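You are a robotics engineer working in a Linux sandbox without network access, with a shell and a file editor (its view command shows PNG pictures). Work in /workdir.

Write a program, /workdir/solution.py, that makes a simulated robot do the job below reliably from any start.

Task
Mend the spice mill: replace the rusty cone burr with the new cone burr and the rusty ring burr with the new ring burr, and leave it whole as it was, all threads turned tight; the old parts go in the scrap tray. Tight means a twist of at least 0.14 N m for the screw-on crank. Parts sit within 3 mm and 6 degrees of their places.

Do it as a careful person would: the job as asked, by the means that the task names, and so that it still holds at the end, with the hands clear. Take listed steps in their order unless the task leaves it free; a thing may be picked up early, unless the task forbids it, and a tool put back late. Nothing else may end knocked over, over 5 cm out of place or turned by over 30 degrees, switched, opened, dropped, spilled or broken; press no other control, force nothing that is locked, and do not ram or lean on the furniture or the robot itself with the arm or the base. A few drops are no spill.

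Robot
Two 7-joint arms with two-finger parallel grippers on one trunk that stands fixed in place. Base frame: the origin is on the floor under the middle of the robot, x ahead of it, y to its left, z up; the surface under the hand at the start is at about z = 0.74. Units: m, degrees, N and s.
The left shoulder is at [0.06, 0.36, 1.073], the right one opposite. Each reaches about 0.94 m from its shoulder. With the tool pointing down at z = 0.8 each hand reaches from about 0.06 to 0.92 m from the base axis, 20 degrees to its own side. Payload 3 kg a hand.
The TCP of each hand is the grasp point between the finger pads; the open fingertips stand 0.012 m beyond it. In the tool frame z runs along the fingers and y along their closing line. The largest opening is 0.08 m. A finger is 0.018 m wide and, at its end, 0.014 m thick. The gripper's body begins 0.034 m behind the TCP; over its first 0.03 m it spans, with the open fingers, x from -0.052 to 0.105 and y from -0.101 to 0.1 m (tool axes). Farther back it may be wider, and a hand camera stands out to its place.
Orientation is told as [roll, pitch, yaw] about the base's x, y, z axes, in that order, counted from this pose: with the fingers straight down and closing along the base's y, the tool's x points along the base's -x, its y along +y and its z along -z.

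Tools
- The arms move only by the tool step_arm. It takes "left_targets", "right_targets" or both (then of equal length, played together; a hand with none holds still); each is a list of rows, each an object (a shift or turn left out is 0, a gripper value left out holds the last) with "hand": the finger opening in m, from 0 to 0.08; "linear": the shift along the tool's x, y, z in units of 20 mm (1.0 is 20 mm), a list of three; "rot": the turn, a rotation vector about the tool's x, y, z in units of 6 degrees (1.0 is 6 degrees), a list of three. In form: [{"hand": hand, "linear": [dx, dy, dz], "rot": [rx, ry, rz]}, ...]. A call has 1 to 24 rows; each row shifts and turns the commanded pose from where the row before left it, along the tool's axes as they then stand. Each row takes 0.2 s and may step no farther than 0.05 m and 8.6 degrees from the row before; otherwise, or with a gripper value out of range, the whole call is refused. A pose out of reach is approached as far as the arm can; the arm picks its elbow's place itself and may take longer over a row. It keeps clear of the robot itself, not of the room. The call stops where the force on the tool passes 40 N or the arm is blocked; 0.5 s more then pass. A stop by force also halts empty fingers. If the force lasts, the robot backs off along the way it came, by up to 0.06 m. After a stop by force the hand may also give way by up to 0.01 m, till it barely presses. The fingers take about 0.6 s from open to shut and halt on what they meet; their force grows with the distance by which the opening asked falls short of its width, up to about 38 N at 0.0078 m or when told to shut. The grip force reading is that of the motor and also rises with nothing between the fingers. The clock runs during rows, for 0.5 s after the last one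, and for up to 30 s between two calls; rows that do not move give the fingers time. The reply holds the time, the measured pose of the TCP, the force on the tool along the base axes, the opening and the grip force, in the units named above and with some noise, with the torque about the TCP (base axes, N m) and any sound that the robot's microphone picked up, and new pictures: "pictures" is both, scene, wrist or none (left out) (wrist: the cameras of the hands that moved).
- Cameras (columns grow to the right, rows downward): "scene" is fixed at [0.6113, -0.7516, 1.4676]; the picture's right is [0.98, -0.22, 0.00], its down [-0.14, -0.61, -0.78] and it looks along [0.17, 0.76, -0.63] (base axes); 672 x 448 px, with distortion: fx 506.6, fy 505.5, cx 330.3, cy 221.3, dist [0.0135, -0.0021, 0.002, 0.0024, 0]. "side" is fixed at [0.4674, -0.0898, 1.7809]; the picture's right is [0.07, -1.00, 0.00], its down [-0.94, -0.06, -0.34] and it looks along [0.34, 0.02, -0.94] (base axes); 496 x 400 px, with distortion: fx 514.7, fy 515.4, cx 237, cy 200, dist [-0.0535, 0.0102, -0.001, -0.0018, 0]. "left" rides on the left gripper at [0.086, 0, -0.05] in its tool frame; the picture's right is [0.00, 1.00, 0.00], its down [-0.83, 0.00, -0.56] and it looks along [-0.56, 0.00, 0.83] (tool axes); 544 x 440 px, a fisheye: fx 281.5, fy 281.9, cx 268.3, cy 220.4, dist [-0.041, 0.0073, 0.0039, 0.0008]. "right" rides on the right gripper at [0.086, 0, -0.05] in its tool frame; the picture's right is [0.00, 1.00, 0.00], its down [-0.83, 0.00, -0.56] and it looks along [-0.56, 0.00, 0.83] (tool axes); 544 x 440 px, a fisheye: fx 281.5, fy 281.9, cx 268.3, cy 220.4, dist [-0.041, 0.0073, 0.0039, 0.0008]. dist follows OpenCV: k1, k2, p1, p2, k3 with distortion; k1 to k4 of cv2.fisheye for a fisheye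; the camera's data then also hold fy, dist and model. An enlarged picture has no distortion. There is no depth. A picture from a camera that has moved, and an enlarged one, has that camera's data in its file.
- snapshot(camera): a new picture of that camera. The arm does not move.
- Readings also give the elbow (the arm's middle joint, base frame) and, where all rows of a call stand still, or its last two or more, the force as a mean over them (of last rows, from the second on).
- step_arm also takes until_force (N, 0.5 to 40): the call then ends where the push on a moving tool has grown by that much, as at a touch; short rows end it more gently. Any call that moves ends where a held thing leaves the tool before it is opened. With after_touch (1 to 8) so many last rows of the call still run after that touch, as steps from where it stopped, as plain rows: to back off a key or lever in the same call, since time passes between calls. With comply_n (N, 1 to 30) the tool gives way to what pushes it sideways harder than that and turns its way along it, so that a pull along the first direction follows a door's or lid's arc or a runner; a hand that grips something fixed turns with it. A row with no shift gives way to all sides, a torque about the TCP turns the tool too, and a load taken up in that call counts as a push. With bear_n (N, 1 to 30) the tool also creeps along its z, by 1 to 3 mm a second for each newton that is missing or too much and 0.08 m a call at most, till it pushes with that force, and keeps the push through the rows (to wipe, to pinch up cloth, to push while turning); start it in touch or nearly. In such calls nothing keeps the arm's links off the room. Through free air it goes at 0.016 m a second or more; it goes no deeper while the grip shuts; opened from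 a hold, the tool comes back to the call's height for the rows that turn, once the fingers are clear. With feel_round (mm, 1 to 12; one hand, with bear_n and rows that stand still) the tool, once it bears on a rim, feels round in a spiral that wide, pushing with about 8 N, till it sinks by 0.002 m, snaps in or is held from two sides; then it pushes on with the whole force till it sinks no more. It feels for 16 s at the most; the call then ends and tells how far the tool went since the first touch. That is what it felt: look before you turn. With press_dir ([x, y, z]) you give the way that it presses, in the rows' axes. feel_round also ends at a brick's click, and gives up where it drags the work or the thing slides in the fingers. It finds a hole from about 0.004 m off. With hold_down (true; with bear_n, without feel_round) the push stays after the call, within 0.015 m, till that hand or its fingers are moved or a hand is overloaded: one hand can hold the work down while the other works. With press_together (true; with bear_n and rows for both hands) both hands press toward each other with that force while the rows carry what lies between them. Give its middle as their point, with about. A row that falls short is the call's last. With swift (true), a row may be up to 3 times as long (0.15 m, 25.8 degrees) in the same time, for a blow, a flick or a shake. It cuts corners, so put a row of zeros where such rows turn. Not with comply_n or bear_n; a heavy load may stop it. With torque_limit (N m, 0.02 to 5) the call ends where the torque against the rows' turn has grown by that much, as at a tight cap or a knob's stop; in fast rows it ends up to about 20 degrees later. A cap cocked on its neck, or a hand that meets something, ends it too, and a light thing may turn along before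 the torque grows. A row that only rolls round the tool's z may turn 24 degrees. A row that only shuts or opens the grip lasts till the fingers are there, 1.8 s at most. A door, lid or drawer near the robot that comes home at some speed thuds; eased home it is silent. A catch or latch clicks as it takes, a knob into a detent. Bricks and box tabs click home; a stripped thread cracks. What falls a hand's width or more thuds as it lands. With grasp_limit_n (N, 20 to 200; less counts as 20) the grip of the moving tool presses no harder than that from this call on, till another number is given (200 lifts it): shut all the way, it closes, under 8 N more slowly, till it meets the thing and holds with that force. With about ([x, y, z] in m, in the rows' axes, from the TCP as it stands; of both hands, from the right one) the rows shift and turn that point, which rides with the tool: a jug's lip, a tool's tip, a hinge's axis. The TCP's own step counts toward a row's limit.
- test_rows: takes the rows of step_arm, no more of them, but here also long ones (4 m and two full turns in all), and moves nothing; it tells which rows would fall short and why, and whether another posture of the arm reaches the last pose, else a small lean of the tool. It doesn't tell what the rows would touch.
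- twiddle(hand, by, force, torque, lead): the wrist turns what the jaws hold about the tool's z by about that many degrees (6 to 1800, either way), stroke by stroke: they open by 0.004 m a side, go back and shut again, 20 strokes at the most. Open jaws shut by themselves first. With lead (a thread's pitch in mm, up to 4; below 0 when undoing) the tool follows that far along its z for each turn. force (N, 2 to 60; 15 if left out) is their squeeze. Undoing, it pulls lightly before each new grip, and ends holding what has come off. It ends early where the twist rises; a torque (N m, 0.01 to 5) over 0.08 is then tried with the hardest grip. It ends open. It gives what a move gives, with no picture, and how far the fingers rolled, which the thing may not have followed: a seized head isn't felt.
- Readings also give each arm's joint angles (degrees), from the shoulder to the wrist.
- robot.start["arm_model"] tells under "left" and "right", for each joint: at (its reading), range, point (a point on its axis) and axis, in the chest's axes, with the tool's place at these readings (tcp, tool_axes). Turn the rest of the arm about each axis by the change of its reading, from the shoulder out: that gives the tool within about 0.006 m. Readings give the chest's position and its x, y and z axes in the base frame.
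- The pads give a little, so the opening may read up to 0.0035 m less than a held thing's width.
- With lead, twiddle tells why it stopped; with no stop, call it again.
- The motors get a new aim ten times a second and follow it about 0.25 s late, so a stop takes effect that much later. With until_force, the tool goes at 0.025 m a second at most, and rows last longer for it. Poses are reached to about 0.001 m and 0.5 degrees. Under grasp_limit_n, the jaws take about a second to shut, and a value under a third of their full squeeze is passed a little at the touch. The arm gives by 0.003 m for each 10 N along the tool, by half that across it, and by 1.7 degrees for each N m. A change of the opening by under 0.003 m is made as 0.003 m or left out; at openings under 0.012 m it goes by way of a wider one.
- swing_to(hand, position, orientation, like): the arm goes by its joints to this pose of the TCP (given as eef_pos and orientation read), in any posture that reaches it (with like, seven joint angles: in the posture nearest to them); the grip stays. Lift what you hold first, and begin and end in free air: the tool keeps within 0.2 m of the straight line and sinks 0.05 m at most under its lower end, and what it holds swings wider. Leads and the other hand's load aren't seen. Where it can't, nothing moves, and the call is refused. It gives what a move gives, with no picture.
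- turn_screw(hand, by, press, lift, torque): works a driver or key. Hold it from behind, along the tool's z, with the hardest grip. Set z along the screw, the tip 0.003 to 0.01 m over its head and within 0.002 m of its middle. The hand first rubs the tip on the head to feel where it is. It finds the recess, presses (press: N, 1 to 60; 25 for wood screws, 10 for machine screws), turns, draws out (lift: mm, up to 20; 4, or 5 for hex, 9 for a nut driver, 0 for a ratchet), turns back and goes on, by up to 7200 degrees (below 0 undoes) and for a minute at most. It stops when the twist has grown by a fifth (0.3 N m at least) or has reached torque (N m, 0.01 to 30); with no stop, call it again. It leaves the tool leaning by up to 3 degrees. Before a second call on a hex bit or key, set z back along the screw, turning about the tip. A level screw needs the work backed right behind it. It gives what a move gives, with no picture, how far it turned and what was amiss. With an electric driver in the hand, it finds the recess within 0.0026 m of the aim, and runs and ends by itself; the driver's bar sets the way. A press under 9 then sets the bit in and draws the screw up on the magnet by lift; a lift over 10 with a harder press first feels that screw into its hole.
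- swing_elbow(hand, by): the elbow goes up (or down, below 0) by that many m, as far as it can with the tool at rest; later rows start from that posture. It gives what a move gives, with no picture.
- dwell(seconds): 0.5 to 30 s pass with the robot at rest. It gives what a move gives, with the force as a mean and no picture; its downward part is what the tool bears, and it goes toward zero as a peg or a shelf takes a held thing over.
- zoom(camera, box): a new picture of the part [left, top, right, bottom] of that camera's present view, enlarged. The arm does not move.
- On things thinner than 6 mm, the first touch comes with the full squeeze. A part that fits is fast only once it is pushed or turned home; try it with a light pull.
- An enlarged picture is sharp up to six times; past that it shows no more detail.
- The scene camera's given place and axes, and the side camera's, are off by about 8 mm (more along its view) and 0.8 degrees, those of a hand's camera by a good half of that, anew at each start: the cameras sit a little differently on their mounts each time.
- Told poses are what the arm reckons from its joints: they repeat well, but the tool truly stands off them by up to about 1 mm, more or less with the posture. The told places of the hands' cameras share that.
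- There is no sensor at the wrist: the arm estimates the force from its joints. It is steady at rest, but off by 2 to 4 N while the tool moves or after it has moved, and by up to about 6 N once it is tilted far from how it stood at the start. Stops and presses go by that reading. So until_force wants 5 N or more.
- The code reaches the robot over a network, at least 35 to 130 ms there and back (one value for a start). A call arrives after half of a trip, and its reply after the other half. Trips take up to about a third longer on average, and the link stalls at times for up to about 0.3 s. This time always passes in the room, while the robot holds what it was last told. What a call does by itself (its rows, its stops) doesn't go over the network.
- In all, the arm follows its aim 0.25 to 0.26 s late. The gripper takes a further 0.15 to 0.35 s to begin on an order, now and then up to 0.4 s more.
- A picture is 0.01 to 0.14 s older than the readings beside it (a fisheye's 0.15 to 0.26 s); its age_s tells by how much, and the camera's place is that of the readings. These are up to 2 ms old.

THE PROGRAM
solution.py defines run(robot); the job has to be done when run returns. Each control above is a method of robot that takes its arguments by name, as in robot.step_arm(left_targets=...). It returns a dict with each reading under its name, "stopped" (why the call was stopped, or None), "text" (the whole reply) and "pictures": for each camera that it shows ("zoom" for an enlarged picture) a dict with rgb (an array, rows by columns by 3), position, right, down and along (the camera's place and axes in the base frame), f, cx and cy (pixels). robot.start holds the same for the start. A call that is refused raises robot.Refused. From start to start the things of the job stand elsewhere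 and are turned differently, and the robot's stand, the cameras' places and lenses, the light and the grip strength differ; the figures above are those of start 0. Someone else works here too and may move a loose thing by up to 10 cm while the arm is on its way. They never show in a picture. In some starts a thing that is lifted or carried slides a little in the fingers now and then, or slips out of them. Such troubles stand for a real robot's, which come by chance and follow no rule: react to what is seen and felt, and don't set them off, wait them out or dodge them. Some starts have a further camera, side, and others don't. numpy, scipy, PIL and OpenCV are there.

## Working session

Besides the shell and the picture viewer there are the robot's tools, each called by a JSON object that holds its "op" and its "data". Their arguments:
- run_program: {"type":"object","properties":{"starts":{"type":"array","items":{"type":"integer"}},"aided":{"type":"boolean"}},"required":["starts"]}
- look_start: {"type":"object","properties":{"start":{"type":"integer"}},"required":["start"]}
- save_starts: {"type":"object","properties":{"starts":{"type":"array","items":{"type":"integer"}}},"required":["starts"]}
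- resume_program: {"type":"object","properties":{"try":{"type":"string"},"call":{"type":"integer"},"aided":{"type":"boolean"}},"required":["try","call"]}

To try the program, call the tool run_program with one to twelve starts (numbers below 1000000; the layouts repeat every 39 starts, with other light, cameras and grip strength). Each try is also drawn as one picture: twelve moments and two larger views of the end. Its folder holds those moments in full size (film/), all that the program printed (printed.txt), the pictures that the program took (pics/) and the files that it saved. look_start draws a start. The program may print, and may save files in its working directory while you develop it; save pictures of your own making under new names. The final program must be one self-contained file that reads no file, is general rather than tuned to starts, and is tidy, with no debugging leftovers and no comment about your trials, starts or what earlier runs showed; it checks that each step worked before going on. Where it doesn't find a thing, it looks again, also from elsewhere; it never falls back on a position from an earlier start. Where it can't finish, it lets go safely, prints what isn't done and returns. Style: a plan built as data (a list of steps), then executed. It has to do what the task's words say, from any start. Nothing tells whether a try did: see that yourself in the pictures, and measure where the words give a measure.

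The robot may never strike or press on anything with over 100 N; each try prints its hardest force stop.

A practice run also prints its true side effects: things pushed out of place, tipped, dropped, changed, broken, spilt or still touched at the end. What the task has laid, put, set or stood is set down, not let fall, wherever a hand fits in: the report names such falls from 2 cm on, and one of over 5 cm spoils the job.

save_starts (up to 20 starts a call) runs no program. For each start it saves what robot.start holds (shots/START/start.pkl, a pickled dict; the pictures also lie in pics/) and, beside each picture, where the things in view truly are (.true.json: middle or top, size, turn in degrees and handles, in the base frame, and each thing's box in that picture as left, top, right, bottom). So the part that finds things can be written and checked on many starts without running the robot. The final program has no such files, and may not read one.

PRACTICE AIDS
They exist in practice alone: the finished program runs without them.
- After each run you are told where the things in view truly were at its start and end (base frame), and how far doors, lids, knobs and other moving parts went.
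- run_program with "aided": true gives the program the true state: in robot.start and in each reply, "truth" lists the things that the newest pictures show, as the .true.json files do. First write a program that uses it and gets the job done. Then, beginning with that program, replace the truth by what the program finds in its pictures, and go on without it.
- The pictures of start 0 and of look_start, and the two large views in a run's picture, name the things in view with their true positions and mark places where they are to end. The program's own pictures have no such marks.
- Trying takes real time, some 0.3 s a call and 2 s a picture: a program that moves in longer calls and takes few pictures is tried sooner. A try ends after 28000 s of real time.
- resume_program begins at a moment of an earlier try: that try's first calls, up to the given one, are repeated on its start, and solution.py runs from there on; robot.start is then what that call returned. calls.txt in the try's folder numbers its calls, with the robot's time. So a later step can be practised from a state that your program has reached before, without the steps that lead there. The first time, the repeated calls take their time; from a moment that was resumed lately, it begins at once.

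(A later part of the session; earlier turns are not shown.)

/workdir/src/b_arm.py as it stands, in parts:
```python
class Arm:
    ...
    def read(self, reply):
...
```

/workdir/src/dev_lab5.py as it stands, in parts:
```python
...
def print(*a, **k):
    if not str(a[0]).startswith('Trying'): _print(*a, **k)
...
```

{"op": "run_program", "data": {"starts": [30,31,32,33,34,35,36,37,38,107]}}

```text
start 30: the program ran to its end; ended at 704 s after 467 calls; force stops 0; side effects: none; picture: runs/058_start30/film.png
truly, at the start (base frame, m): spice mill middle [0.763, -0.082, 0.824], turned -153.0 degrees; new cone burr middle [0.592, -0.18, 0.761], turned 157.0 degrees; new ring burr middle [0.738, -0.248, 0.752], turned 116.0 degrees; hopper middle [0.765, -0.085, 0.865], turned -153.0 degrees; screw-on crank middle [0.779, -0.112, 0.915], turned -153.0 degrees; rusty cone burr middle [0.765, -0.085, 0.849], turned -153.0 degrees; rusty ring burr middle [0.765, -0.085, 0.84], turned -153.0 degrees; scrap top [0.725, 0.17, 0.744], turned -90.0 degrees
truly, at the end (base frame, m): spice mill middle [0.764, -0.082, 0.824], turned -153.0 degrees; new cone burr middle [0.765, -0.084, 0.849], turned 167.0 degrees; new ring burr middle [0.764, -0.085, 0.84], turned 117.0 degrees; hopper middle [0.764, -0.084, 0.865], turned -153.0 degrees; screw-on crank middle [0.771, -0.114, 0.915], turned -169.0 degrees; rusty cone burr middle [0.677, 0.143, 0.765], turned -27.0 degrees; rusty ring burr middle [0.725, 0.188, 0.756], turned -143.0 degrees; scrap top [0.725, 0.17, 0.744], turned -90.0 degrees
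The mill is mended.

start 31: the program ran to its end; ended at 996 s after 613 calls; force stops 0; side effects: none; picture: runs/058_start31/film.png
truly, at the start (base frame, m): spice mill middle [0.445, -0.048, 0.824], turned -31.0 degrees; new cone burr middle [0.664, -0.11, 0.761], turned 13.0 degrees; new ring burr middle [0.652, -0.229, 0.752], turned 72.0 degrees; hopper middle [0.446, -0.045, 0.865], turned -31.0 degrees; screw-on crank middle [0.462, -0.019, 0.915], turned -31.0 degrees; rusty cone burr middle [0.446, -0.045, 0.849], turned -31.0 degrees; rusty ring burr middle [0.446, -0.045, 0.84], turned -31.0 degrees; scrap top [0.575, 0.27, 0.744], turned -90.0 degrees; scrap tray middle [0.575, 0.27, 0.752], turned -90.0 degrees
truly, at the end (base frame, m): spice mill middle [0.445, -0.048, 0.824], turned -31.0 degrees; new cone burr middle [0.447, -0.046, 0.849], turned 24.0 degrees; new ring burr middle [0.447, -0.046, 0.84], turned 72.0 degrees; hopper middle [0.447, -0.046, 0.865], turned -31.0 degrees; screw-on crank middle [0.477, -0.041, 0.915], turned -83.0 degrees; rusty cone burr middle [0.528, 0.298, 0.765], turned 88.0 degrees; rusty ring burr middle [0.575, 0.251, 0.756], turned -115.0 degrees; scrap top [0.575, 0.27, 0.744], turned -90.0 degrees; scrap tray middle [0.575, 0.27, 0.752], turned -90.0 degrees
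Trying again: the left arm was stopped: stopped in row 4 (left hand): the held thing left the tool; the commanded pose is now the measured one.
Trying again: the left arm was stopped: stopped in row 12 (left hand): the held thing left the tool; the commanded pose is now the measured one.
Trying again: the left arm was stopped: stopped in row 6 (left hand): the held thing left the tool; the commanded pose is now the measured one.
Trying again: the right arm was stopped: stopped in row 12 (right hand): the held thing left the tool; the commanded pose is now the measured one.
The mill is mended.

start 32: the program ran to its end; ended at 744 s after 480 calls; force stops 0; side effects: none; picture: runs/058_start32/film.png
truly, at the start (base frame, m): spice mill middle [0.681, 0.063, 0.824], turned -110.0 degrees; new cone burr middle [0.482, -0.068, 0.761], turned 45.0 degrees; new ring burr middle [0.681, -0.103, 0.752], turned 165.0 degrees; hopper middle [0.684, 0.062, 0.865], turned -110.0 degrees; screw-on crank middle [0.713, 0.051, 0.915], turned -110.0 degrees; rusty cone burr middle [0.684, 0.062, 0.849], turned -110.0 degrees; rusty ring burr middle [0.684, 0.062, 0.84], turned -110.0 degrees; scrap top [0.675, 0.27, 0.744], turned -90.0 degrees
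truly, at the end (base frame, m): spice mill middle [0.681, 0.063, 0.824], turned -110.0 degrees; new cone burr middle [0.684, 0.062, 0.849], turned 114.0 degrees; new ring burr middle [0.684, 0.061, 0.84], turned 165.0 degrees; hopper middle [0.684, 0.062, 0.865], turned -110.0 degrees; screw-on crank middle [0.712, 0.05, 0.915], turned -112.0 degrees; rusty cone burr middle [0.724, 0.244, 0.765], turned -50.0 degrees; rusty ring burr middle [0.675, 0.288, 0.756], turned -70.0 degrees; scrap top [0.675, 0.27, 0.744], turned -90.0 degrees; scrap tray middle [0.675, 0.27, 0.752], turned -90.0 degrees
The mill is mended.

start 33: the program ran to its end; ended at 821 s after 504 calls; force stops 0; side effects: none; picture: runs/058_start33/film.png
truly, at the start (base frame, m): spice mill middle [0.428, -0.067, 0.824], turned -64.0 degrees; new cone burr middle [0.616, -0.229, 0.761], turned -149.0 degrees; new ring burr middle [0.778, -0.155, 0.752], turned -71.0 degrees; hopper middle [0.431, -0.065, 0.865], turned -64.0 degrees; screw-on crank middle [0.458, -0.052, 0.915], turned -64.0 degrees; rusty cone burr middle [0.431, -0.065, 0.849], turned -64.0 degrees; rusty ring burr middle [0.431, -0.065, 0.84], turned -64.0 degrees; scrap top [0.575, 0.17, 0.744], turned -90.0 degrees; scrap tray middle [0.575, 0.17, 0.752], turned -90.0 degrees
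truly, at the end (base frame, m): spice mill middle [0.428, -0.067, 0.824], turned -65.0 degrees; new cone burr middle [0.431, -0.066, 0.849], turned -147.0 degrees; new ring burr middle [0.432, -0.065, 0.84], turned -51.0 degrees; hopper middle [0.432, -0.065, 0.865], turned -64.0 degrees; screw-on crank middle [0.459, -0.053, 0.915], turned -67.0 degrees; rusty cone burr middle [0.624, 0.143, 0.765], turned -105.0 degrees; rusty ring burr middle [0.575, 0.187, 0.756], turned 15.0 degrees; scrap top [0.575, 0.17, 0.744], turned -90.0 degrees; scrap tray middle [0.575, 0.17, 0.752], turned -90.0 degrees
Trying again: the new cone is not where it was.
Trying again: the right arm was stopped: stopped in row 8 (right hand): the held thing left the tool; the commanded pose is now the measured one.
The mill is mended.

start 34: the program ran to its end; ended at 900 s after 569 calls; force stops 0; side effects: none; picture: runs/058_start34/film.png
truly, at the start (base frame, m): spice mill middle [0.537, -0.06, 0.824], turned -149.0 degrees; new cone burr middle [0.676, -0.076, 0.761], turned -18.0 degrees; new ring burr middle [0.575, -0.291, 0.752], turned -34.0 degrees; hopper middle [0.538, -0.062, 0.865], turned -149.0 degrees; screw-on crank middle [0.554, -0.089, 0.915], turned -149.0 degrees; rusty cone burr middle [0.538, -0.062, 0.849], turned -149.0 degrees; rusty ring burr middle [0.538, -0.062, 0.84], turned -149.0 degrees; scrap top [0.575, 0.27, 0.744], turned -90.0 degrees; scrap tray middle [0.575, 0.27, 0.752], turned -90.0 degrees
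truly, at the end (base frame, m): spice mill middle [0.537, -0.06, 0.824], turned -149.0 degrees; new cone burr middle [0.539, -0.063, 0.849], turned -91.0 degrees; new ring burr middle [0.539, -0.063, 0.84], turned -15.0 degrees; hopper middle [0.539, -0.063, 0.865], turned -149.0 degrees; screw-on crank middle [0.553, -0.089, 0.915], turned -151.0 degrees; rusty cone burr middle [0.624, 0.243, 0.765], turned 171.0 degrees; rusty ring burr middle [0.575, 0.288, 0.756], turned -69.0 degrees; scrap top [0.575, 0.27, 0.744], turned -90.0 degrees; scrap tray middle [0.575, 0.27, 0.752], turned -90.0 degrees
Trying again: the right arm was stopped: stopped in row 8 (right hand): the held thing left the tool; the commanded pose is now the measured one.
Trying again: the right arm was stopped: stopped in row 6 (right hand): the held thing left the tool; the commanded pose is now the measured one.
The mill is mended.

start 35: the program ran to its end; ended at 710 s after 471 calls; force stops 0; side effects: none; picture: runs/058_start35/film.png
truly, at the start (base frame, m): spice mill middle [0.478, -0.168, 0.824], turned -84.0 degrees; new cone burr middle [0.63, -0.165, 0.761], turned -143.0 degrees; new ring burr middle [0.536, -0.295, 0.752], turned 76.0 degrees; hopper middle [0.481, -0.168, 0.865], turned -84.0 degrees; screw-on crank middle [0.511, -0.165, 0.915], turned -84.0 degrees; rusty cone burr middle [0.481, -0.168, 0.849], turned -84.0 degrees; rusty ring burr middle [0.481, -0.168, 0.84], turned -84.0 degrees; scrap top [0.575, 0.17, 0.744], turned -90.0 degrees
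truly, at the end (base frame, m): spice mill middle [0.478, -0.168, 0.824], turned -84.0 degrees; new cone burr middle [0.481, -0.167, 0.849], turned -143.0 degrees; new ring burr middle [0.481, -0.167, 0.84], turned 76.0 degrees; hopper middle [0.481, -0.167, 0.865], turned -84.0 degrees; screw-on crank middle [0.511, -0.174, 0.915], turned -102.0 degrees; rusty cone burr middle [0.624, 0.197, 0.765], turned -54.0 degrees; rusty ring burr middle [0.575, 0.152, 0.756], turned -164.0 degrees; scrap top [0.575, 0.17, 0.744], turned -90.0 degrees; scrap tray middle [0.575, 0.17, 0.752], turned -90.0 degrees
The mill is mended.

start 36: the program ran to its end; ended at 688 s after 465 calls; force stops 0; side effects: none; picture: runs/058_start36/film.png
truly, at the start (base frame, m): spice mill middle [0.568, 0.026, 0.824], turned -133.0 degrees; new cone burr middle [0.748, -0.005, 0.761], turned 14.0 degrees; new ring burr middle [0.667, -0.233, 0.752], turned 57.0 degrees; hopper middle [0.57, 0.024, 0.865], turned -133.0 degrees; screw-on crank middle [0.593, 0.003, 0.915], turned -133.0 degrees; rusty cone burr middle [0.57, 0.024, 0.849], turned -133.0 degrees; rusty ring burr middle [0.57, 0.024, 0.84], turned -133.0 degrees; scrap top [0.675, 0.27, 0.744], turned -90.0 degrees; scrap tray middle [0.675, 0.27, 0.752], turned -90.0 degrees
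truly, at the end (base frame, m): spice mill middle [0.568, 0.026, 0.824], turned -133.0 degrees; new cone burr middle [0.57, 0.025, 0.849], turned 14.0 degrees; new ring burr middle [0.57, 0.025, 0.84], turned 57.0 degrees; hopper middle [0.57, 0.024, 0.865], turned -134.0 degrees; screw-on crank middle [0.592, 0.003, 0.915], turned -134.0 degrees; rusty cone burr middle [0.627, 0.244, 0.765], turned 89.0 degrees; rusty ring burr middle [0.675, 0.287, 0.756], turned -53.0 degrees; scrap top [0.675, 0.27, 0.744], turned -90.0 degrees; scrap tray middle [0.675, 0.27, 0.752], turned -90.0 degrees
The mill is mended.

start 37: the program ran to its end; ended at 743 s after 471 calls; force stops 0; side effects: none; picture: runs/058_start37/film.png
truly, at the start (base frame, m): spice mill middle [0.629, -0.057, 0.824], turned -74.0 degrees; new cone burr middle [0.664, -0.243, 0.761], turned -170.0 degrees; new ring burr middle [0.779, -0.236, 0.752], turned -124.0 degrees; hopper middle [0.632, -0.056, 0.865], turned -74.0 degrees; screw-on crank middle [0.661, -0.047, 0.915], turned -74.0 degrees; rusty cone burr middle [0.632, -0.056, 0.849], turned -74.0 degrees; rusty ring burr middle [0.632, -0.056, 0.84], turned -74.0 degrees; scrap top [0.675, 0.27, 0.744], turned -90.0 degrees; scrap tray middle [0.675, 0.27, 0.752], turned -90.0 degrees
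truly, at the end (base frame, m): spice mill middle [0.629, -0.057, 0.824], turned -74.0 degrees; new cone burr middle [0.633, -0.057, 0.849], turned -171.0 degrees; new ring burr middle [0.633, -0.057, 0.84], turned -124.0 degrees; hopper middle [0.633, -0.056, 0.865], turned -74.0 degrees; screw-on crank middle [0.662, -0.049, 0.915], turned -76.0 degrees; rusty cone burr middle [0.626, 0.243, 0.765], turned 107.0 degrees; rusty ring burr middle [0.675, 0.289, 0.756], turned -34.0 degrees; scrap top [0.675, 0.27, 0.744], turned -90.0 degrees; scrap tray middle [0.675, 0.27, 0.752], turned -90.0 degrees
The mill is mended.

start 38: the program ran to its end; ended at 933 s after 571 calls; force stops 0; side effects: none; picture: runs/058_start38/film.png
truly, at the start (base frame, m): spice mill middle [0.48, -0.084, 0.824], turned -63.0 degrees; new cone burr middle [0.714, -0.094, 0.761], turned 93.0 degrees; new ring burr middle [0.702, -0.202, 0.752], turned 174.0 degrees; hopper middle [0.482, -0.083, 0.865], turned -63.0 degrees; screw-on crank middle [0.509, -0.069, 0.915], turned -63.0 degrees; rusty cone burr middle [0.482, -0.083, 0.849], turned -63.0 degrees; rusty ring burr middle [0.482, -0.083, 0.84], turned -63.0 degrees; scrap top [0.625, 0.27, 0.744], turned -90.0 degrees
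truly, at the end (base frame, m): spice mill middle [0.479, -0.084, 0.824], turned -63.0 degrees; new cone burr middle [0.482, -0.082, 0.849], turned 92.0 degrees; new ring burr middle [0.482, -0.082, 0.84], turned 175.0 degrees; hopper middle [0.482, -0.082, 0.865], turned 118.0 degrees; screw-on crank middle [0.51, -0.093, 0.915], turned -110.0 degrees; rusty cone burr middle [0.674, 0.297, 0.765], turned -26.0 degrees; rusty ring burr middle [0.625, 0.252, 0.756], turned -139.0 degrees; scrap top [0.625, 0.27, 0.744], turned -90.0 degrees; scrap tray middle [0.625, 0.27, 0.752], turned -90.0 degrees
Trying again: the right arm was stopped: stopped in row 12 (right hand): the held thing left the tool; the commanded pose is now the measured one.
The mill is mended.

start 107: the program ran to its end; ended at 710 s after 487 calls; force stops 0; side effects: none; picture: runs/058_start107/film.png
truly, at the start (base frame, m): spice mill middle [0.616, -0.169, 0.824], turned -88.0 degrees; new cone burr middle [0.787, -0.154, 0.761], turned 88.0 degrees; new ring burr middle [0.695, -0.356, 0.752], turned 51.0 degrees; hopper middle [0.619, -0.169, 0.865], turned -88.0 degrees; screw-on crank middle [0.649, -0.167, 0.915], turned -88.0 degrees; rusty cone burr middle [0.619, -0.169, 0.849], turned -88.0 degrees; rusty ring burr middle [0.619, -0.169, 0.84], turned -88.0 degrees; scrap top [0.725, 0.22, 0.744], turned -90.0 degrees
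truly, at the end (base frame, m): spice mill middle [0.616, -0.169, 0.824], turned -88.0 degrees; new cone burr middle [0.619, -0.169, 0.849], turned 88.0 degrees; new ring burr middle [0.619, -0.169, 0.84], turned 51.0 degrees; hopper middle [0.619, -0.17, 0.865], turned -88.0 degrees; screw-on crank middle [0.649, -0.169, 0.915], turned -90.0 degrees; rusty cone burr middle [0.678, 0.194, 0.765], turned 81.0 degrees; rusty ring burr middle [0.725, 0.237, 0.756], turned -68.0 degrees; scrap top [0.726, 0.22, 0.744], turned -90.0 degrees
The mill is mended.
```

```bash
cd /workdir; python3 - <<'E'
from PIL import Image, ImageDraw
S=[30,31,32,33,34,35,36,37,38,107]
W,H=500,333
m=Image.new('RGB',(W*4,H*3))
for i,s in enumerate(S):
    im=Image.open(f'runs/058_start{s}/film.png').crop((20,600,620,1000)).resize((W,H)); ImageDraw.Draw(im).text((5,5),str(s),fill='red'); m.paste(im,(i%4*W,i//4*H))
m.save('m1.png')
m=Image.new('RGB',(W*4,H*3))
for i,s in enumerate(S):
    im=Image.open(f'runs/058_start{s}/film.png').crop((660,600,1260,1000)).resize((W,H)); ImageDraw.Draw(im).text((5,5),str(s),fill='red'); m.paste(im,(i%4*W,i//4*H))
m.save('m2.png')
E
cat src/x_catch.py; cat src/x_tight.py; ls runs | grep "^044"
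```

```text
MODE = '@@'
def run(robot):
    import pickle
    class R:
        start = pickle.load(open('/workdir/shots/46/start.pkl', 'rb'))
        Refused = robot.Refused
        def __getattr__(s, n): return getattr(robot, n)
    job = Job(R()); arm = job.arms[0]; arm.pose[3] = 212; arm.read(robot.start)
    crank = job.things['crank']; crank.place = np.array([0.7337, -0.0654, HUB + PITCH * TURNS]); crank.seat = crank.place[2]; crank.wound = 0
    def tr():
        r = robot.zoom(camera='right', box=[150, 100, 400, 350]); d = {t['name'][:6]: t for t in r['truth']}
        return wrap(d['screw-']['yaw'] - d['spice ']['yaw']), d['screw-']['foot_top_z'], d['screw-']['tilt']
    print(tr())
    if MODE == 'slow':
        arm.play([{}] * 5, bear_n=4); arm.roll(-30, per_row=3, bear_n=4); crank.wound = 30 / 360
    if MODE == 'off':
        p = arm.pose.copy(); arm.through(p + [0, 0, 0.006, 0, 0]); arm.through(p + [0, 0, 0.006, -60, 0])
        arm.probe(p + [0, 0, -0.004, -60, 0], 0.003); arm.play([{}] * 5, bear_n=4); print(arm.pose, tr())
    job.screw(arm, crank)
    arm.let_go(); print(crank.wound, tr())
np.set_printoptions(precision=4, suppress=True)
def run(robot):
    hand='right'
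    Arm.__init__.__globals__['View']=lambda *a:None
    st=dict(robot.start); st.setdefault('pictures',{}); 
    import pickle
    s0=pickle.load(open('/workdir/shots/5/start.pkl','rb'))
    for k in ('arm_model','pictures'):
        st[k]=s0[k]
    class R:
        start=st
        def __getattr__(s,n): return getattr(robot,n)
    arm=Arm(R(),hand)
    def tr():
        r=robot.zoom(camera=hand,box=[150,100,400,350]); return {t['name'][:6]:t['yaw'] for t in r['truth'] if t['name'] in('hopper','screw-on crank','spice mill')}
    hub=arm.pose.copy()
    for k in range(5):
        y=arm.pose[3]; t0=arm.twist
        stop=arm.roll(-240,PITCH,per_row=10 if k>=1 else 24,torque_limit=0.25)
        t1=arm.twist; arm.rest()
        print(k,round(arm.pose[3]-y,1),t0,t1,arm.twist,(stop or '')[:70],tr())
        if stop:
            for lim in (0.15,0.15):
                y=arm.pose[3]; stop=arm.roll(-30,0,per_row=2,torque_limit=lim); t1=arm.twist; arm.rest()
                print(' again',round(arm.pose[3]-y,1),t1,arm.twist,(stop or '')[:70],tr())
            arm.grip(0.044); print(arm.twist,tr()); break
        p=arm.pose+[0,0,0,240,0]; p[:2]=hub[:2]
        arm.grip(0.044); arm.roll(240); arm.settle(p); arm.grip(0)
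044_start117
044_start118
044_start119
044_start120
044_start78
044_start84
044_start89
044_start90
044_start93
044_start95
044_start96
044_start97
```

View /workdir/m1.png

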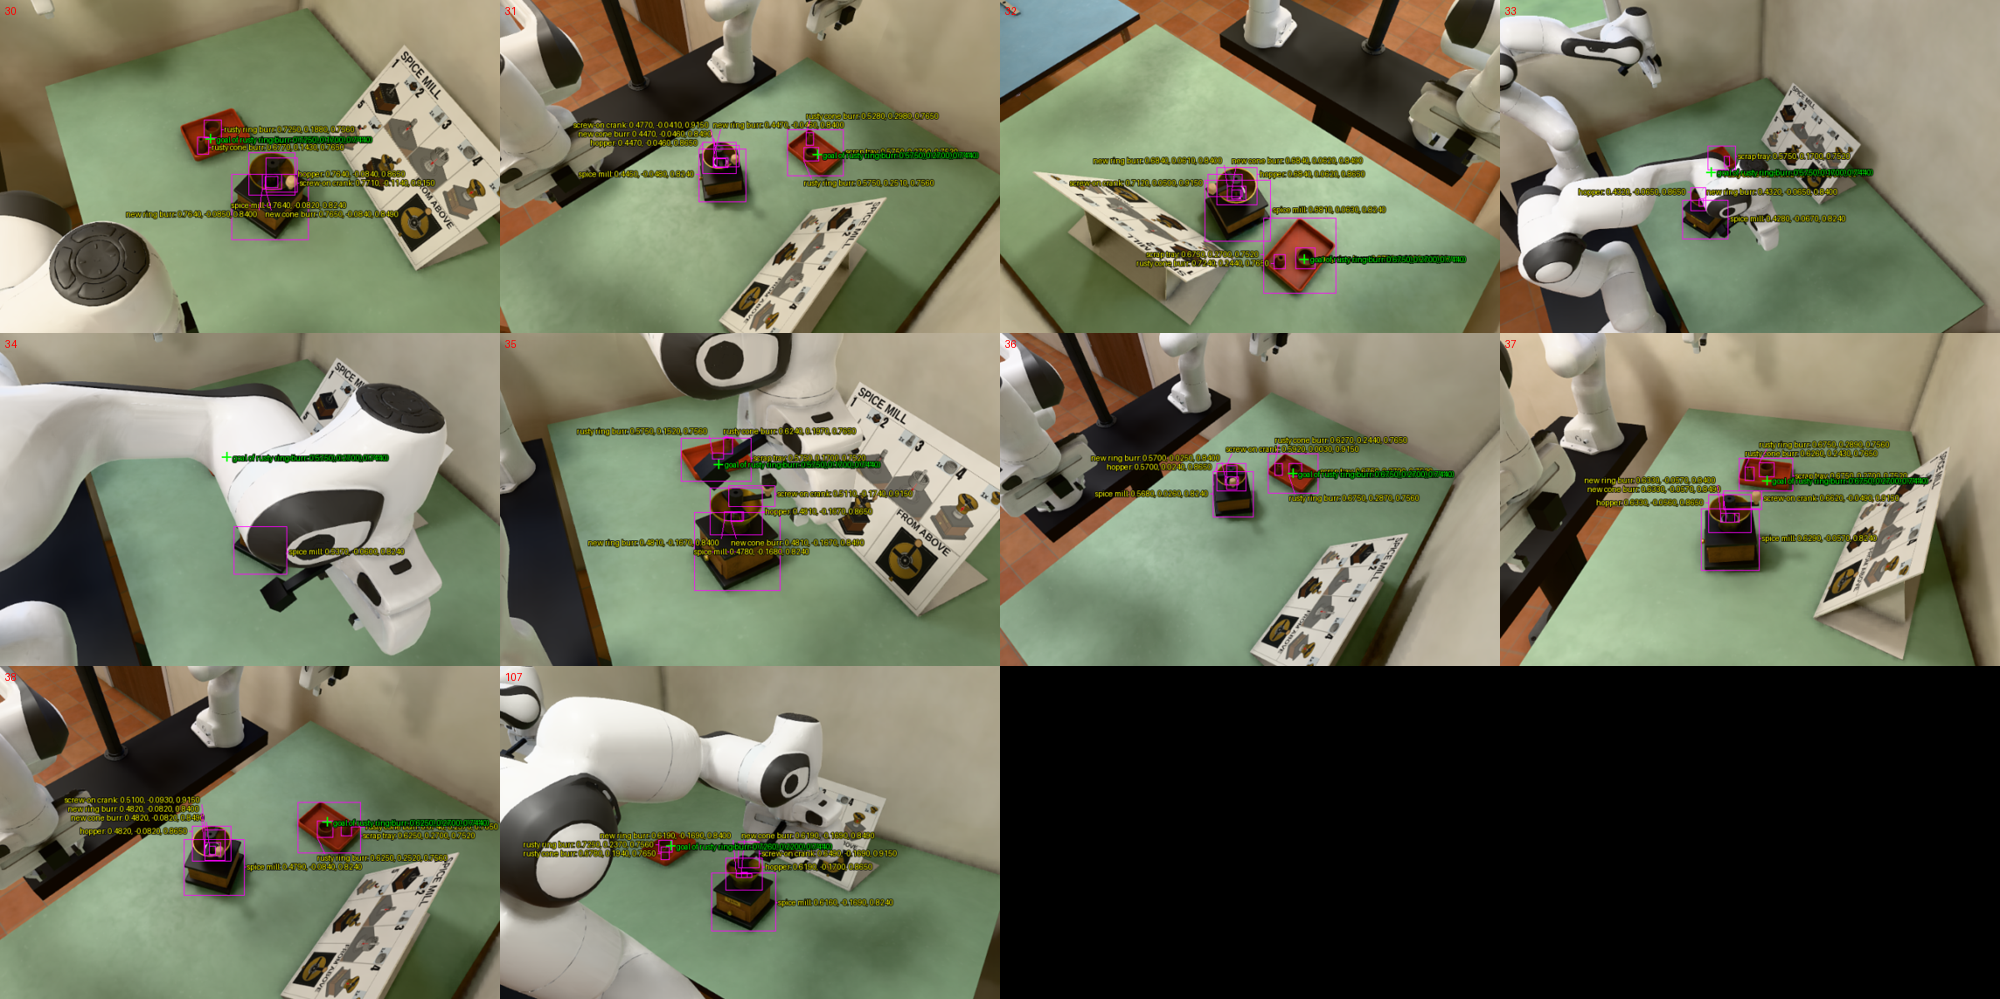

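View /workdir/m2.png

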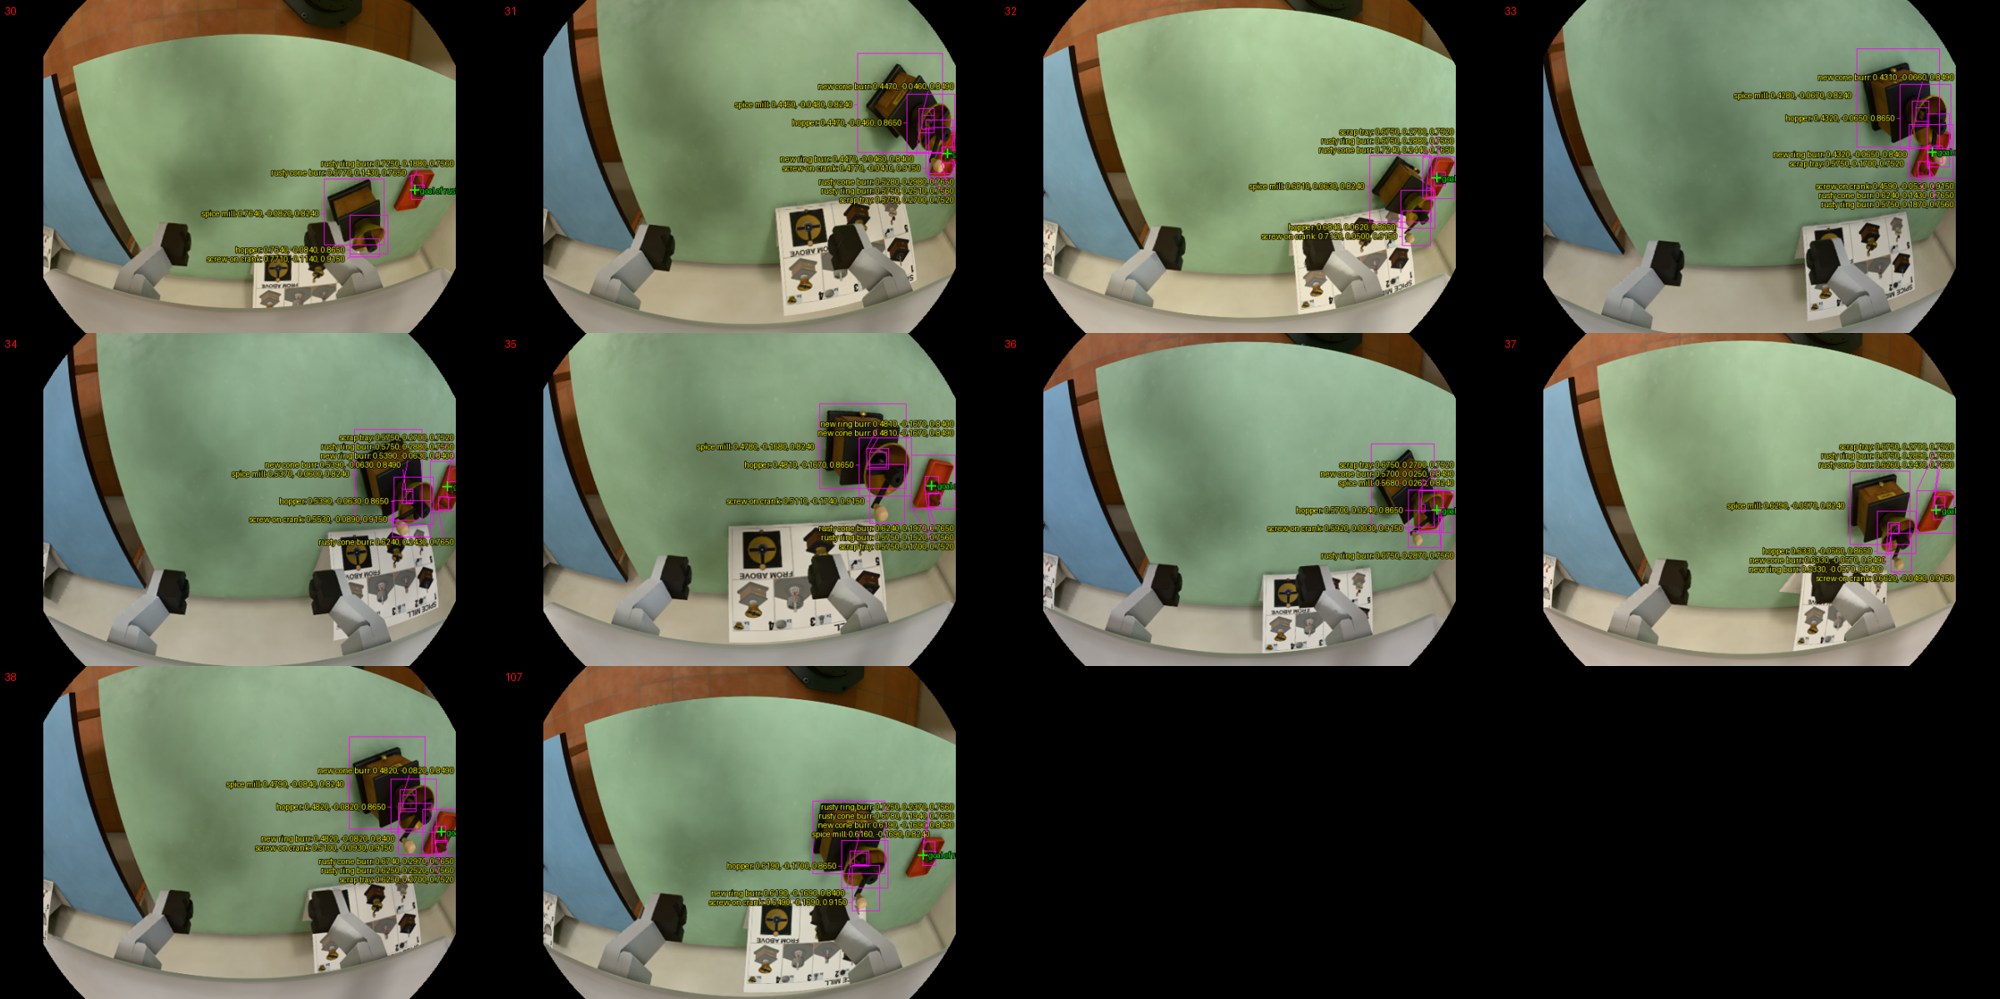

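```bash
cd /workdir; for r in 044_start117 044_start118 044_start119 044_start120 044_start78 044_start84 044_start89 044_start90 044_start93 044_start95 044_start96 044_start97; do echo "== $r"; n=$(grep -n "put crank mill" runs/$r/log.txt | tail -1 | cut -d: -f1); tail -n +$n runs/$r/log.txt | sed 's/  */ /g; s/\[ /[/g; s/ \]/]/g' | cut -c1-110 | awk 'NR<=7 || /sight crank/' | grep -v "sight mill" | cut -d']' -f2- | tr '\n' '|' | cut -c1-700; echo; done; grep -n "log(" src/h_job.py src/b_arm.py | cut -c1-170
```

```text
== 044_start117
 put crank mill [0.794 -0.103 0.921 107.362 0.]| inhand crank 0.59 [0.362 -0.26 0.259] -2.37 w 0.03| inhand crank 0.56 [0.192 -0.261 0.423] -1.66 w 0.03| touch True 1.22| stroke 0.5 [0.794 -0.102 0.922 -72.5 -0.2] None| stroke 1.25 [0.794 -0.102 0.92 -72.8 -0.1] None| sight crank 0.45 [-1.329 0.644 0. 36.009 0. 0. 0. 0.]| sight crank 0.46 [-1.505 0.259 0. -30.339 0. 0. 0. 0.]| sight crank 0.46 [-1.56 0.389 0. -8.315 0. 0. 0. 0.]| sight crank 0.47 [-1.392 -0.233 0. 0.205 0. 0. 0. 0.]|

== 044_start118
 put crank mill [0.571 -0.042 0.921 112.473 0.]| inhand crank 0.64 [-0.58 0.228 0.444] 0.14 w 0.03| inhand crank 0.63 [-1.072 0.413 0.926] 0.14 w 0.03| touch True 1.62| stroke 0.42 [0.573 -0.042 0.922 -37.5 -0.1] None| stroke 1.08 [0.572 -0.042 0.92 -37.9 -0.2] None| sight crank 0.57 [-0.727 -0.056 0. 34.059 0. 0. 0. 0.]| sight crank 0.47 [-0.665 -0.212 0. -29.605 0. 0. 0. 0.]| sight crank 0.44 [-1.053 -0.233 0. -6.103 0. 0. 0. 0.]| sight crank 0.44 [-0.96 -0.084 0. -0.117 0. 0. 0. 0.]|

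== 044_start119
 put crank mill [0.559 -0.112 0.921 85.715 0.]| inhand crank 0.61 [-1.028 -0.063 0.757] 0.04 w 0.03| inhand crank 0.56 [-0.967 -0.169 0.955] 0.0 w 0.03| touch True 1.05| stroke 0.42 [0.559 -0.113 0.921 -64.5 0.] None| stroke 1.17 [0.559 -0.112 0.919 -64.7 -0.1] None| sight crank 0.49 [-0.093 0.555 0. 34.385 0. 0. 0. 0.]| sight crank 0.41 [-0.868 -0.14 0. -29.506 0. 0. 0. 0.]| sight crank 0.45 [-0.572 -0.233 0. -6.684 0. 0. 0. 0.]| sight crank 0.46 [-0.408 -0.317 0. -0.025 0. 0. 0. 0.]|

== 044_start120
 put crank mill [0.652 -0.117 0.921 90.882 0.]| inhand crank 0.6 [-1.061 -0.266 1.138] -0.35 w 0.03| inhand crank 0.6 [-0.969 0.073 1.426] -0.38 w 0.03| touch True 1.22| stroke 0.42 [0.652 -0.117 0.921 -58.9 0.1] None| stroke 1.17 [0.652 -0.116 0.92 -59.3 -0.1] None| sight crank 0.54 [-0.804 0.811 0. 34.19 0. 0. 0. 0.]| sight crank 0.46 [-0.681 1.128 0. -30.208 0. 0. 0. 0.]| sight crank 0.53 [-0.747 0.233 0. -6.044 0. 0. 0. 0.]| sight crank 0.52 [-1.035 -0.056 0. 0.099 0. 0. 0. 0.]|

== 044_start78
 put crank mill [0.794 -0.104 0.921 77.491 0.]| inhand crank 0.6 [-0.496 -0.124 0.353] -0.14 w 0.03| inhand crank 0.58 [-1.019 -0.124 1.135] 0.35 w 0.03| touch True 1.53| stroke 0.42 [0.794 -0.103 0.921 -72.6 0.] None| stroke 1.17 [0.794 -0.103 0.92 -73. 0.] None| sight crank 0.47 [-0.473 0.847 0. 35.569 0. 0. 0. 0.]| sight crank 0.43 [-0.924 0.473 0. -28.895 0. 0. 0. 0.]| sight crank 0.48 [-0.813 0.305 0. -7.597 0. 0. 0. 0.]| sight crank 0.51 [-0.747 0.224 0. -0.629 0. 0. 0. 0.]|

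== 044_start84
 put crank mill [0.73 -0.083 0.921 81.357 0.]| inhand crank 0.65 [-1.707 -0.392 0.] 2.53 w 0.03| inhand crank 0.58 [-1.442 -0.329 0.155] 2.44 w 0.03| touch True 1.45| stroke 0.42 [0.73 -0.083 0.922 -68.8 0.2] None| stroke 1.08 [0.729 -0.082 0.92 -38.8 -0.1] None| sight crank 0.46 [-0.897 1.015 0. 35.009 0. 0. 0. 0.]| sight crank 0.43 [-0.847 0.175 0. -29.839 0. 0. 0. 0.]| sight crank 0.44 [-1.329 0.353 0. -7.322 0. 0. 0. 0.]| sight crank 0.47 [-1.135 0.233 0. 0.285 0. 0. 0. 0.]|

== 044_start89
 put crank mill [0.535 0.024 0.921 206.158 0.]| inhand crank 0.57 [0.625 0.59 1.084] -2.22 w 0.03| inhand crank 0.51 [1.243 -0.031 1.127] -2.68 w 0.03| touch True 1.72| stroke 0.67 [0.535 0.025 0.922 -34.2 0.] None| stroke 1.34 [0.535 0.025 0.92 -34.8 -0.1] None| sight crank 0.54 [0.233 0.821 0. 35.238 0. 0. 0. 0.]| sight crank 0.53 [-0.804 0.249 0. -30.302 0. 0. 0. 0.]| sight crank 0.49 [-0.988 0.084 0. -6.127 0. 0. 0. 0.]| sight crank 0.52 [-0.811 -0.149 0. -0.454 0. 0. 0. 0.]|

== 044_start90
 put crank mill [0.591 0.016 0.921 102.037 0.]| inhand crank 0.62 [-1.386 -0.031 1.031] -0.59 w 0.03| inhand crank 0.61 [-1.197 -0.33 0.954] -0.94 w 0.03| touch True 1.15| stroke 0.34 [0.592 0.016 0.922 -18.6 -0.2] None| stroke 1.0 [0.591 0.016 0.92 -18.9 0.] None| sight crank 0.51 [-0.425 0.72 0. 34.543 0. 0. 0. 0.]| sight crank 0.5 [-0.399 0.156 0. -29.421 0. 0. 0. 0.]| sight crank 0.5 [-0.516 0.14 0. -6.942 0. 0. 0. 0.]| sight crank 0.55 [-0.399 -0.14 0. -0.249 0. 0. 0. 0.]|

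== 044_start93
 put crank mill [0.541 -0.091 0.921 107.629 0.]| inhand crank 0.67 [-0.757 0.652 0.415] -0.38 w 0.03| inhand crank 0.64 [-0.983 0.589 0.939] -0.21 w 0.03| touch True 1.73| stroke 0.42 [0.541 -0.091 0.922 -42.4 0.1] None| stroke 1.08 [0.541 -0.091 0.921 -42.5 0.1] None| sight crank 0.51 [-0.492 0. 0. 35.635 0. 0. 0. 0.]| sight crank 0.45 [-0.353 0. 0. -29.343 0. 0. 0. 0.]| sight crank 0.48 [0. -0.14 0. -8.043 0. 0. 0. 0.]| sight crank 0.59 [-0.343 -0.093 0. -0.482 0. 0. 0. 0.]|

== 044_start95
 put crank mill [0.636 -0.093 0.921 129.266 0.]| inhand crank 0.69 [-2.48 -0.538 0.249] 3.02 w 0.03| inhand crank 0.66 [-3.221 -0.711 -0.032] 6.27 w 0.03| touch True 3.57| feel 2.27 [0.93 -1.738]| stroke 0.5 [0.635 -0.093 0.923 -50.7 -0.1] None| sight crank 0.51 [-1.401 0.813 0. 34.493 0. 0. 0. 0.]| sight crank 0.5 [-1.093 0.389 0. -28.701 0. 0. 0. 0.]| sight crank 0.42 [-1.219 0.084 0. -6.361 0. 0. 0. 0.]| sight crank 0.43 [-1.073 0.14 0. -0.04 0. 0. 0. 0.]|

== 044_start96
 put crank mill [0.467 0.031 0.921 108.432 0.]| inhand crank 0.58 [0.253 -0.141 0.] -3.21 w 0.03| inhand crank 0.56 [0.677 -0.132 0.095] -4.15 w 0.03| touch True 2.59| STOP step_arm stopped in row 3 (right hand): it sank and bears again, or is held from two sides; th| feel 1.69 [0.18 1.376]| sight crank 0.5 [-0.177 1.245 0. 35.142 0. 0. 0. 0.]| sight crank 0.44 [-0.572 0.415 0. -30.557 0. 0. 0. 0.]| sight crank 0.54 [-0.471 0. 0. -6.218 0. 0. 0. 0.]| sight crank 0.58 [-0.353 0. 0. 0.209 0. 0. 0. 0.]|

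== 044_start97
 put crank mill [0.743 -0.131 0.921 209.81 0.]| inhand crank 0.6 [-1.112 -0.103 0.912] 0.14 w 0.03| inhand crank 0.6 [-1.652 -0.129 0.908] 0.59 w 0.03| touch True 1.61| stroke 0.75 [0.744 -0.132 0.921 -59.9 -0.3] None| stroke 1.42 [0.744 -0.132 0.92 -60.2 -0.1] None| sight crank 0.43 [1.293 0.259 0. 34.89 0. 0. 0. 0.]| sight crank 0.49 [-0.177 0.691 0. -30.079 0. 0. 0. 0.]| sight crank 0.53 [-0.233 -0.295 0. -5.463 0. 0. 0. 0.]| sight crank 0.56 [-0.093 -0.399 0. -0.52 0. 0. 0. 0.]|

src/h_job.py:36:            log("found", thing.name, thing.where, _, pose, *truth(thing, pose))
src/h_job.py:108:                    log("transfer", name, arm.hand, grasp, grip.righting, grip.worth, stop)
src/h_job.py:114:                log("TROUBLE", trouble)
src/h_job.py:150:                log("TROUBLE rolled", pose, arm.pose)
src/h_job.py:220:        log("put", part.name, goal, target)
src/h_job.py:244:        log("settled", off * 1e3, askew)
src/h_job.py:267:        log("touch", (arm.pose[2] - rest) * 1000)
src/h_job.py:270:            log("feel", (arm.pose[2] - rest) * 1000, (arm.pose - target)[:2] * 1000)
src/h_job.py:283:        log("stroke", crank.wound, arm.pose)
src/h_job.py:300:        log("pull", held, (arm.pose[2] - pose[2]) * 1000)
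src/h_job.py:340:            log("tighten", wrap(crank.yaw - before), wrap(crank.yaw - self.mill.yaw - crank.built))
src/h_job.py:353:            log("STOPPED", __import__("traceback").format_exc())
```

```bash
cd /workdir; python3 - <<'E'
import glob,re
for r in sorted(glob.glob('runs/04[0245]_*')+glob.glob('runs/041_*')+glob.glob('runs/058_*')):
    calls=[l.split() for l in open(r+'/calls.txt') if l[0].isdigit()]
    z=[float(c[1]) for c in calls if c[3]=='zoom']
    n=1
    while n<len(z) and z[-n]-z[-n-1]<25: n+=1
    try:
        L=open(r+'/log.txt').read().split('put crank mill')[-1]
        s=[float(m.split()[3]) for m in re.findall(r'sight crank [\d.]+ \[([^\]]*)\]',L)]
        t=re.findall(r'touch (?:True |False )?([-\d.]+)',L)[:1]; ih=re.findall(r'inhand crank [\d.]+ \[([^\]]*)\] ([-\d.]+)',L)[-1:]
        print(r[5:],n,round(sum(s),1),t,[(' '.join(a.split()),b) for a,b in ih],'feel' in L)
    except Exception as e: print(r[5:],n)
E
```

```text
040_start40 1 -17.5 ['2.51'] [('-1.195 -0.028 1.317', '-0.44')] True
040_start42 8 -13.1 ['0.63'] [('-0.913 0.545 1.324', '-0.73')] False
040_start44 1 -2.0 ['1.31'] [('-0.546 0.34 1.817', '-0.02')] False
040_start45 1 -1.7 ['1.37'] [('-1.758 -0.759 1.776', '0.21')] False
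040_start47 1 -2.3 ['1.75'] [('-1.108 0.071 0.749', '0.0')] False
040_start48 1 1.1 ['1.49'] [('-1.456 -0.524 1.493', '0.21')] False
040_start50 1 103.0 ['1.1'] [('0.112 0.708 -0.001', '-0.44')] False
040_start51 1 -1.0 ['0.96'] [('-1.158 -0.129 1.661', '0.14')] False
040_start53 1 102.1 ['0.89'] [('-1.527 0.062 1.18', '0.0')] False
040_start54 1 3.0 ['1.48'] [('-0.57 0.09 0.878', '0.35')] False
040_start56 1 3.2 ['1.73'] [('-0.443 0.35 1.136', '-0.59')] False
040_start58 1 97.9 ['1.23'] [('-0.46 -0.042 1.13', '-0.23')] False
041_start42 4 -2.2 ['1.6'] [('-0.834 -0.435 0.996', '0.04')] False
041_start53 5 -18.1 ['3.53'] [('-1.419 0.126 0.928', '0.73')] True
041_start78 106 2.3 ['0.57'] [('-1.74 -0.517 0.773', '0.0')] False
041_start80 4 -2.2 ['1.95'] [('-1.125 0.226 1.255', '0.23')] False
041_start82 4 -2.3 ['1.47'] [('-1.247 0.06 0.664', '0.23')] False
041_start85 4 -2.0 ['1.52'] [('-0.572 0.723 0.819', '0.74')] False
041_start88 4 -1.7 ['1.24'] [('-0.548 0.751 0.737', '0.0')] False
041_start91 4 -2.8 ['1.53'] [('-1.309 0.032 0.739', '0.23')] False
041_start94 4 -1.5 ['1.51'] [('0.192 0.12 0.91', '-0.14')] False
041_start96 13 2.8 ['0.34'] [('-0.598 0.085 1.139', '-0.82')] False
042_start78 28 1.7 ['2.24'] [('-3.322 -0.809 0.831', '4.24')] False
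042_start79 4 -2.6 ['1.66'] [('-0.87 -0.057 0.857', '-0.23')] False
042_start81 4 -2.7 ['1.31'] [('-0.887 -0.197 1.21', '-0.35')] False
042_start83 4 -3.0 ['1.38'] [('-0.481 -0.275 0.878', '0.35')] False
042_start84 4 -3.8 ['1.75'] [('-0.249 -0.502 0.754', '-0.94')] False
042_start86 4 -3.0 ['2.3'] [('-0.823 0.062 1.5', '0.37')] True
042_start87 4 -3.3 ['1.52'] [('-1.427 -0.105 0.924', '1.13')] False
042_start89 4 -16.4 ['4.45'] [('0.11 0.024 0.653', '-1.64')] True
042_start90 7 -3.9 ['0.86'] [('0.183 0.457 0.956', '-0.21')] False
042_start92 4 -1.5 ['1.27'] [('-0.86 0.031 0.866', '0.0')] False
042_start93 4 -2.7 ['1.5'] [('-1.763 0.198 1.395', '-0.14')] False
042_start96 4 -2.4 ['1.7'] [('0.104 0.094 0.604', '-4.06')] False
044_start117 4 -2.4 ['1.22'] [('0.192 -0.261 0.423', '-1.66')] False
044_start118 4 -1.8 ['1.62'] [('-1.072 0.413 0.926', '0.14')] False
044_start119 4 -1.8 ['1.05'] [('-0.967 -0.169 0.955', '0.0')] False
044_start120 4 -2.0 ['1.22'] [('-0.969 0.073 1.426', '-0.38')] False
044_start78 4 -1.6 ['1.53'] [('-1.019 -0.124 1.135', '0.35')] False
044_start84 4 -1.9 ['1.45'] [('-1.442 -0.329 0.155', '2.44')] False
044_start89 4 -1.6 ['1.72'] [('1.243 -0.031 1.127', '-2.68')] False
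044_start90 4 -2.1 ['1.15'] [('-1.197 -0.33 0.954', '-0.94')] False
044_start93 4 -2.2 ['1.73'] [('-0.983 0.589 0.939', '-0.21')] False
044_start95 4 -0.6 ['3.57'] [('-3.221 -0.711 -0.032', '6.27')] True
044_start96 4 -1.4 ['2.59'] [('0.677 -0.132 0.095', '-4.15')] True
044_start97 4 -1.2 ['1.61'] [('-1.652 -0.129 0.908', '0.59')] False
045_start20 4
045_start21 4
045_start22 4
045_start23 4
045_start24 4
045_start25 4
045_start26 4
045_start27 4
045_start28 4
045_start29 4
058_start107 4
058_start30 4
058_start31 12
058_start32 4
058_start33 4
058_start34 4
058_start35 4
058_start36 4
058_start37 4
058_start38 5
```

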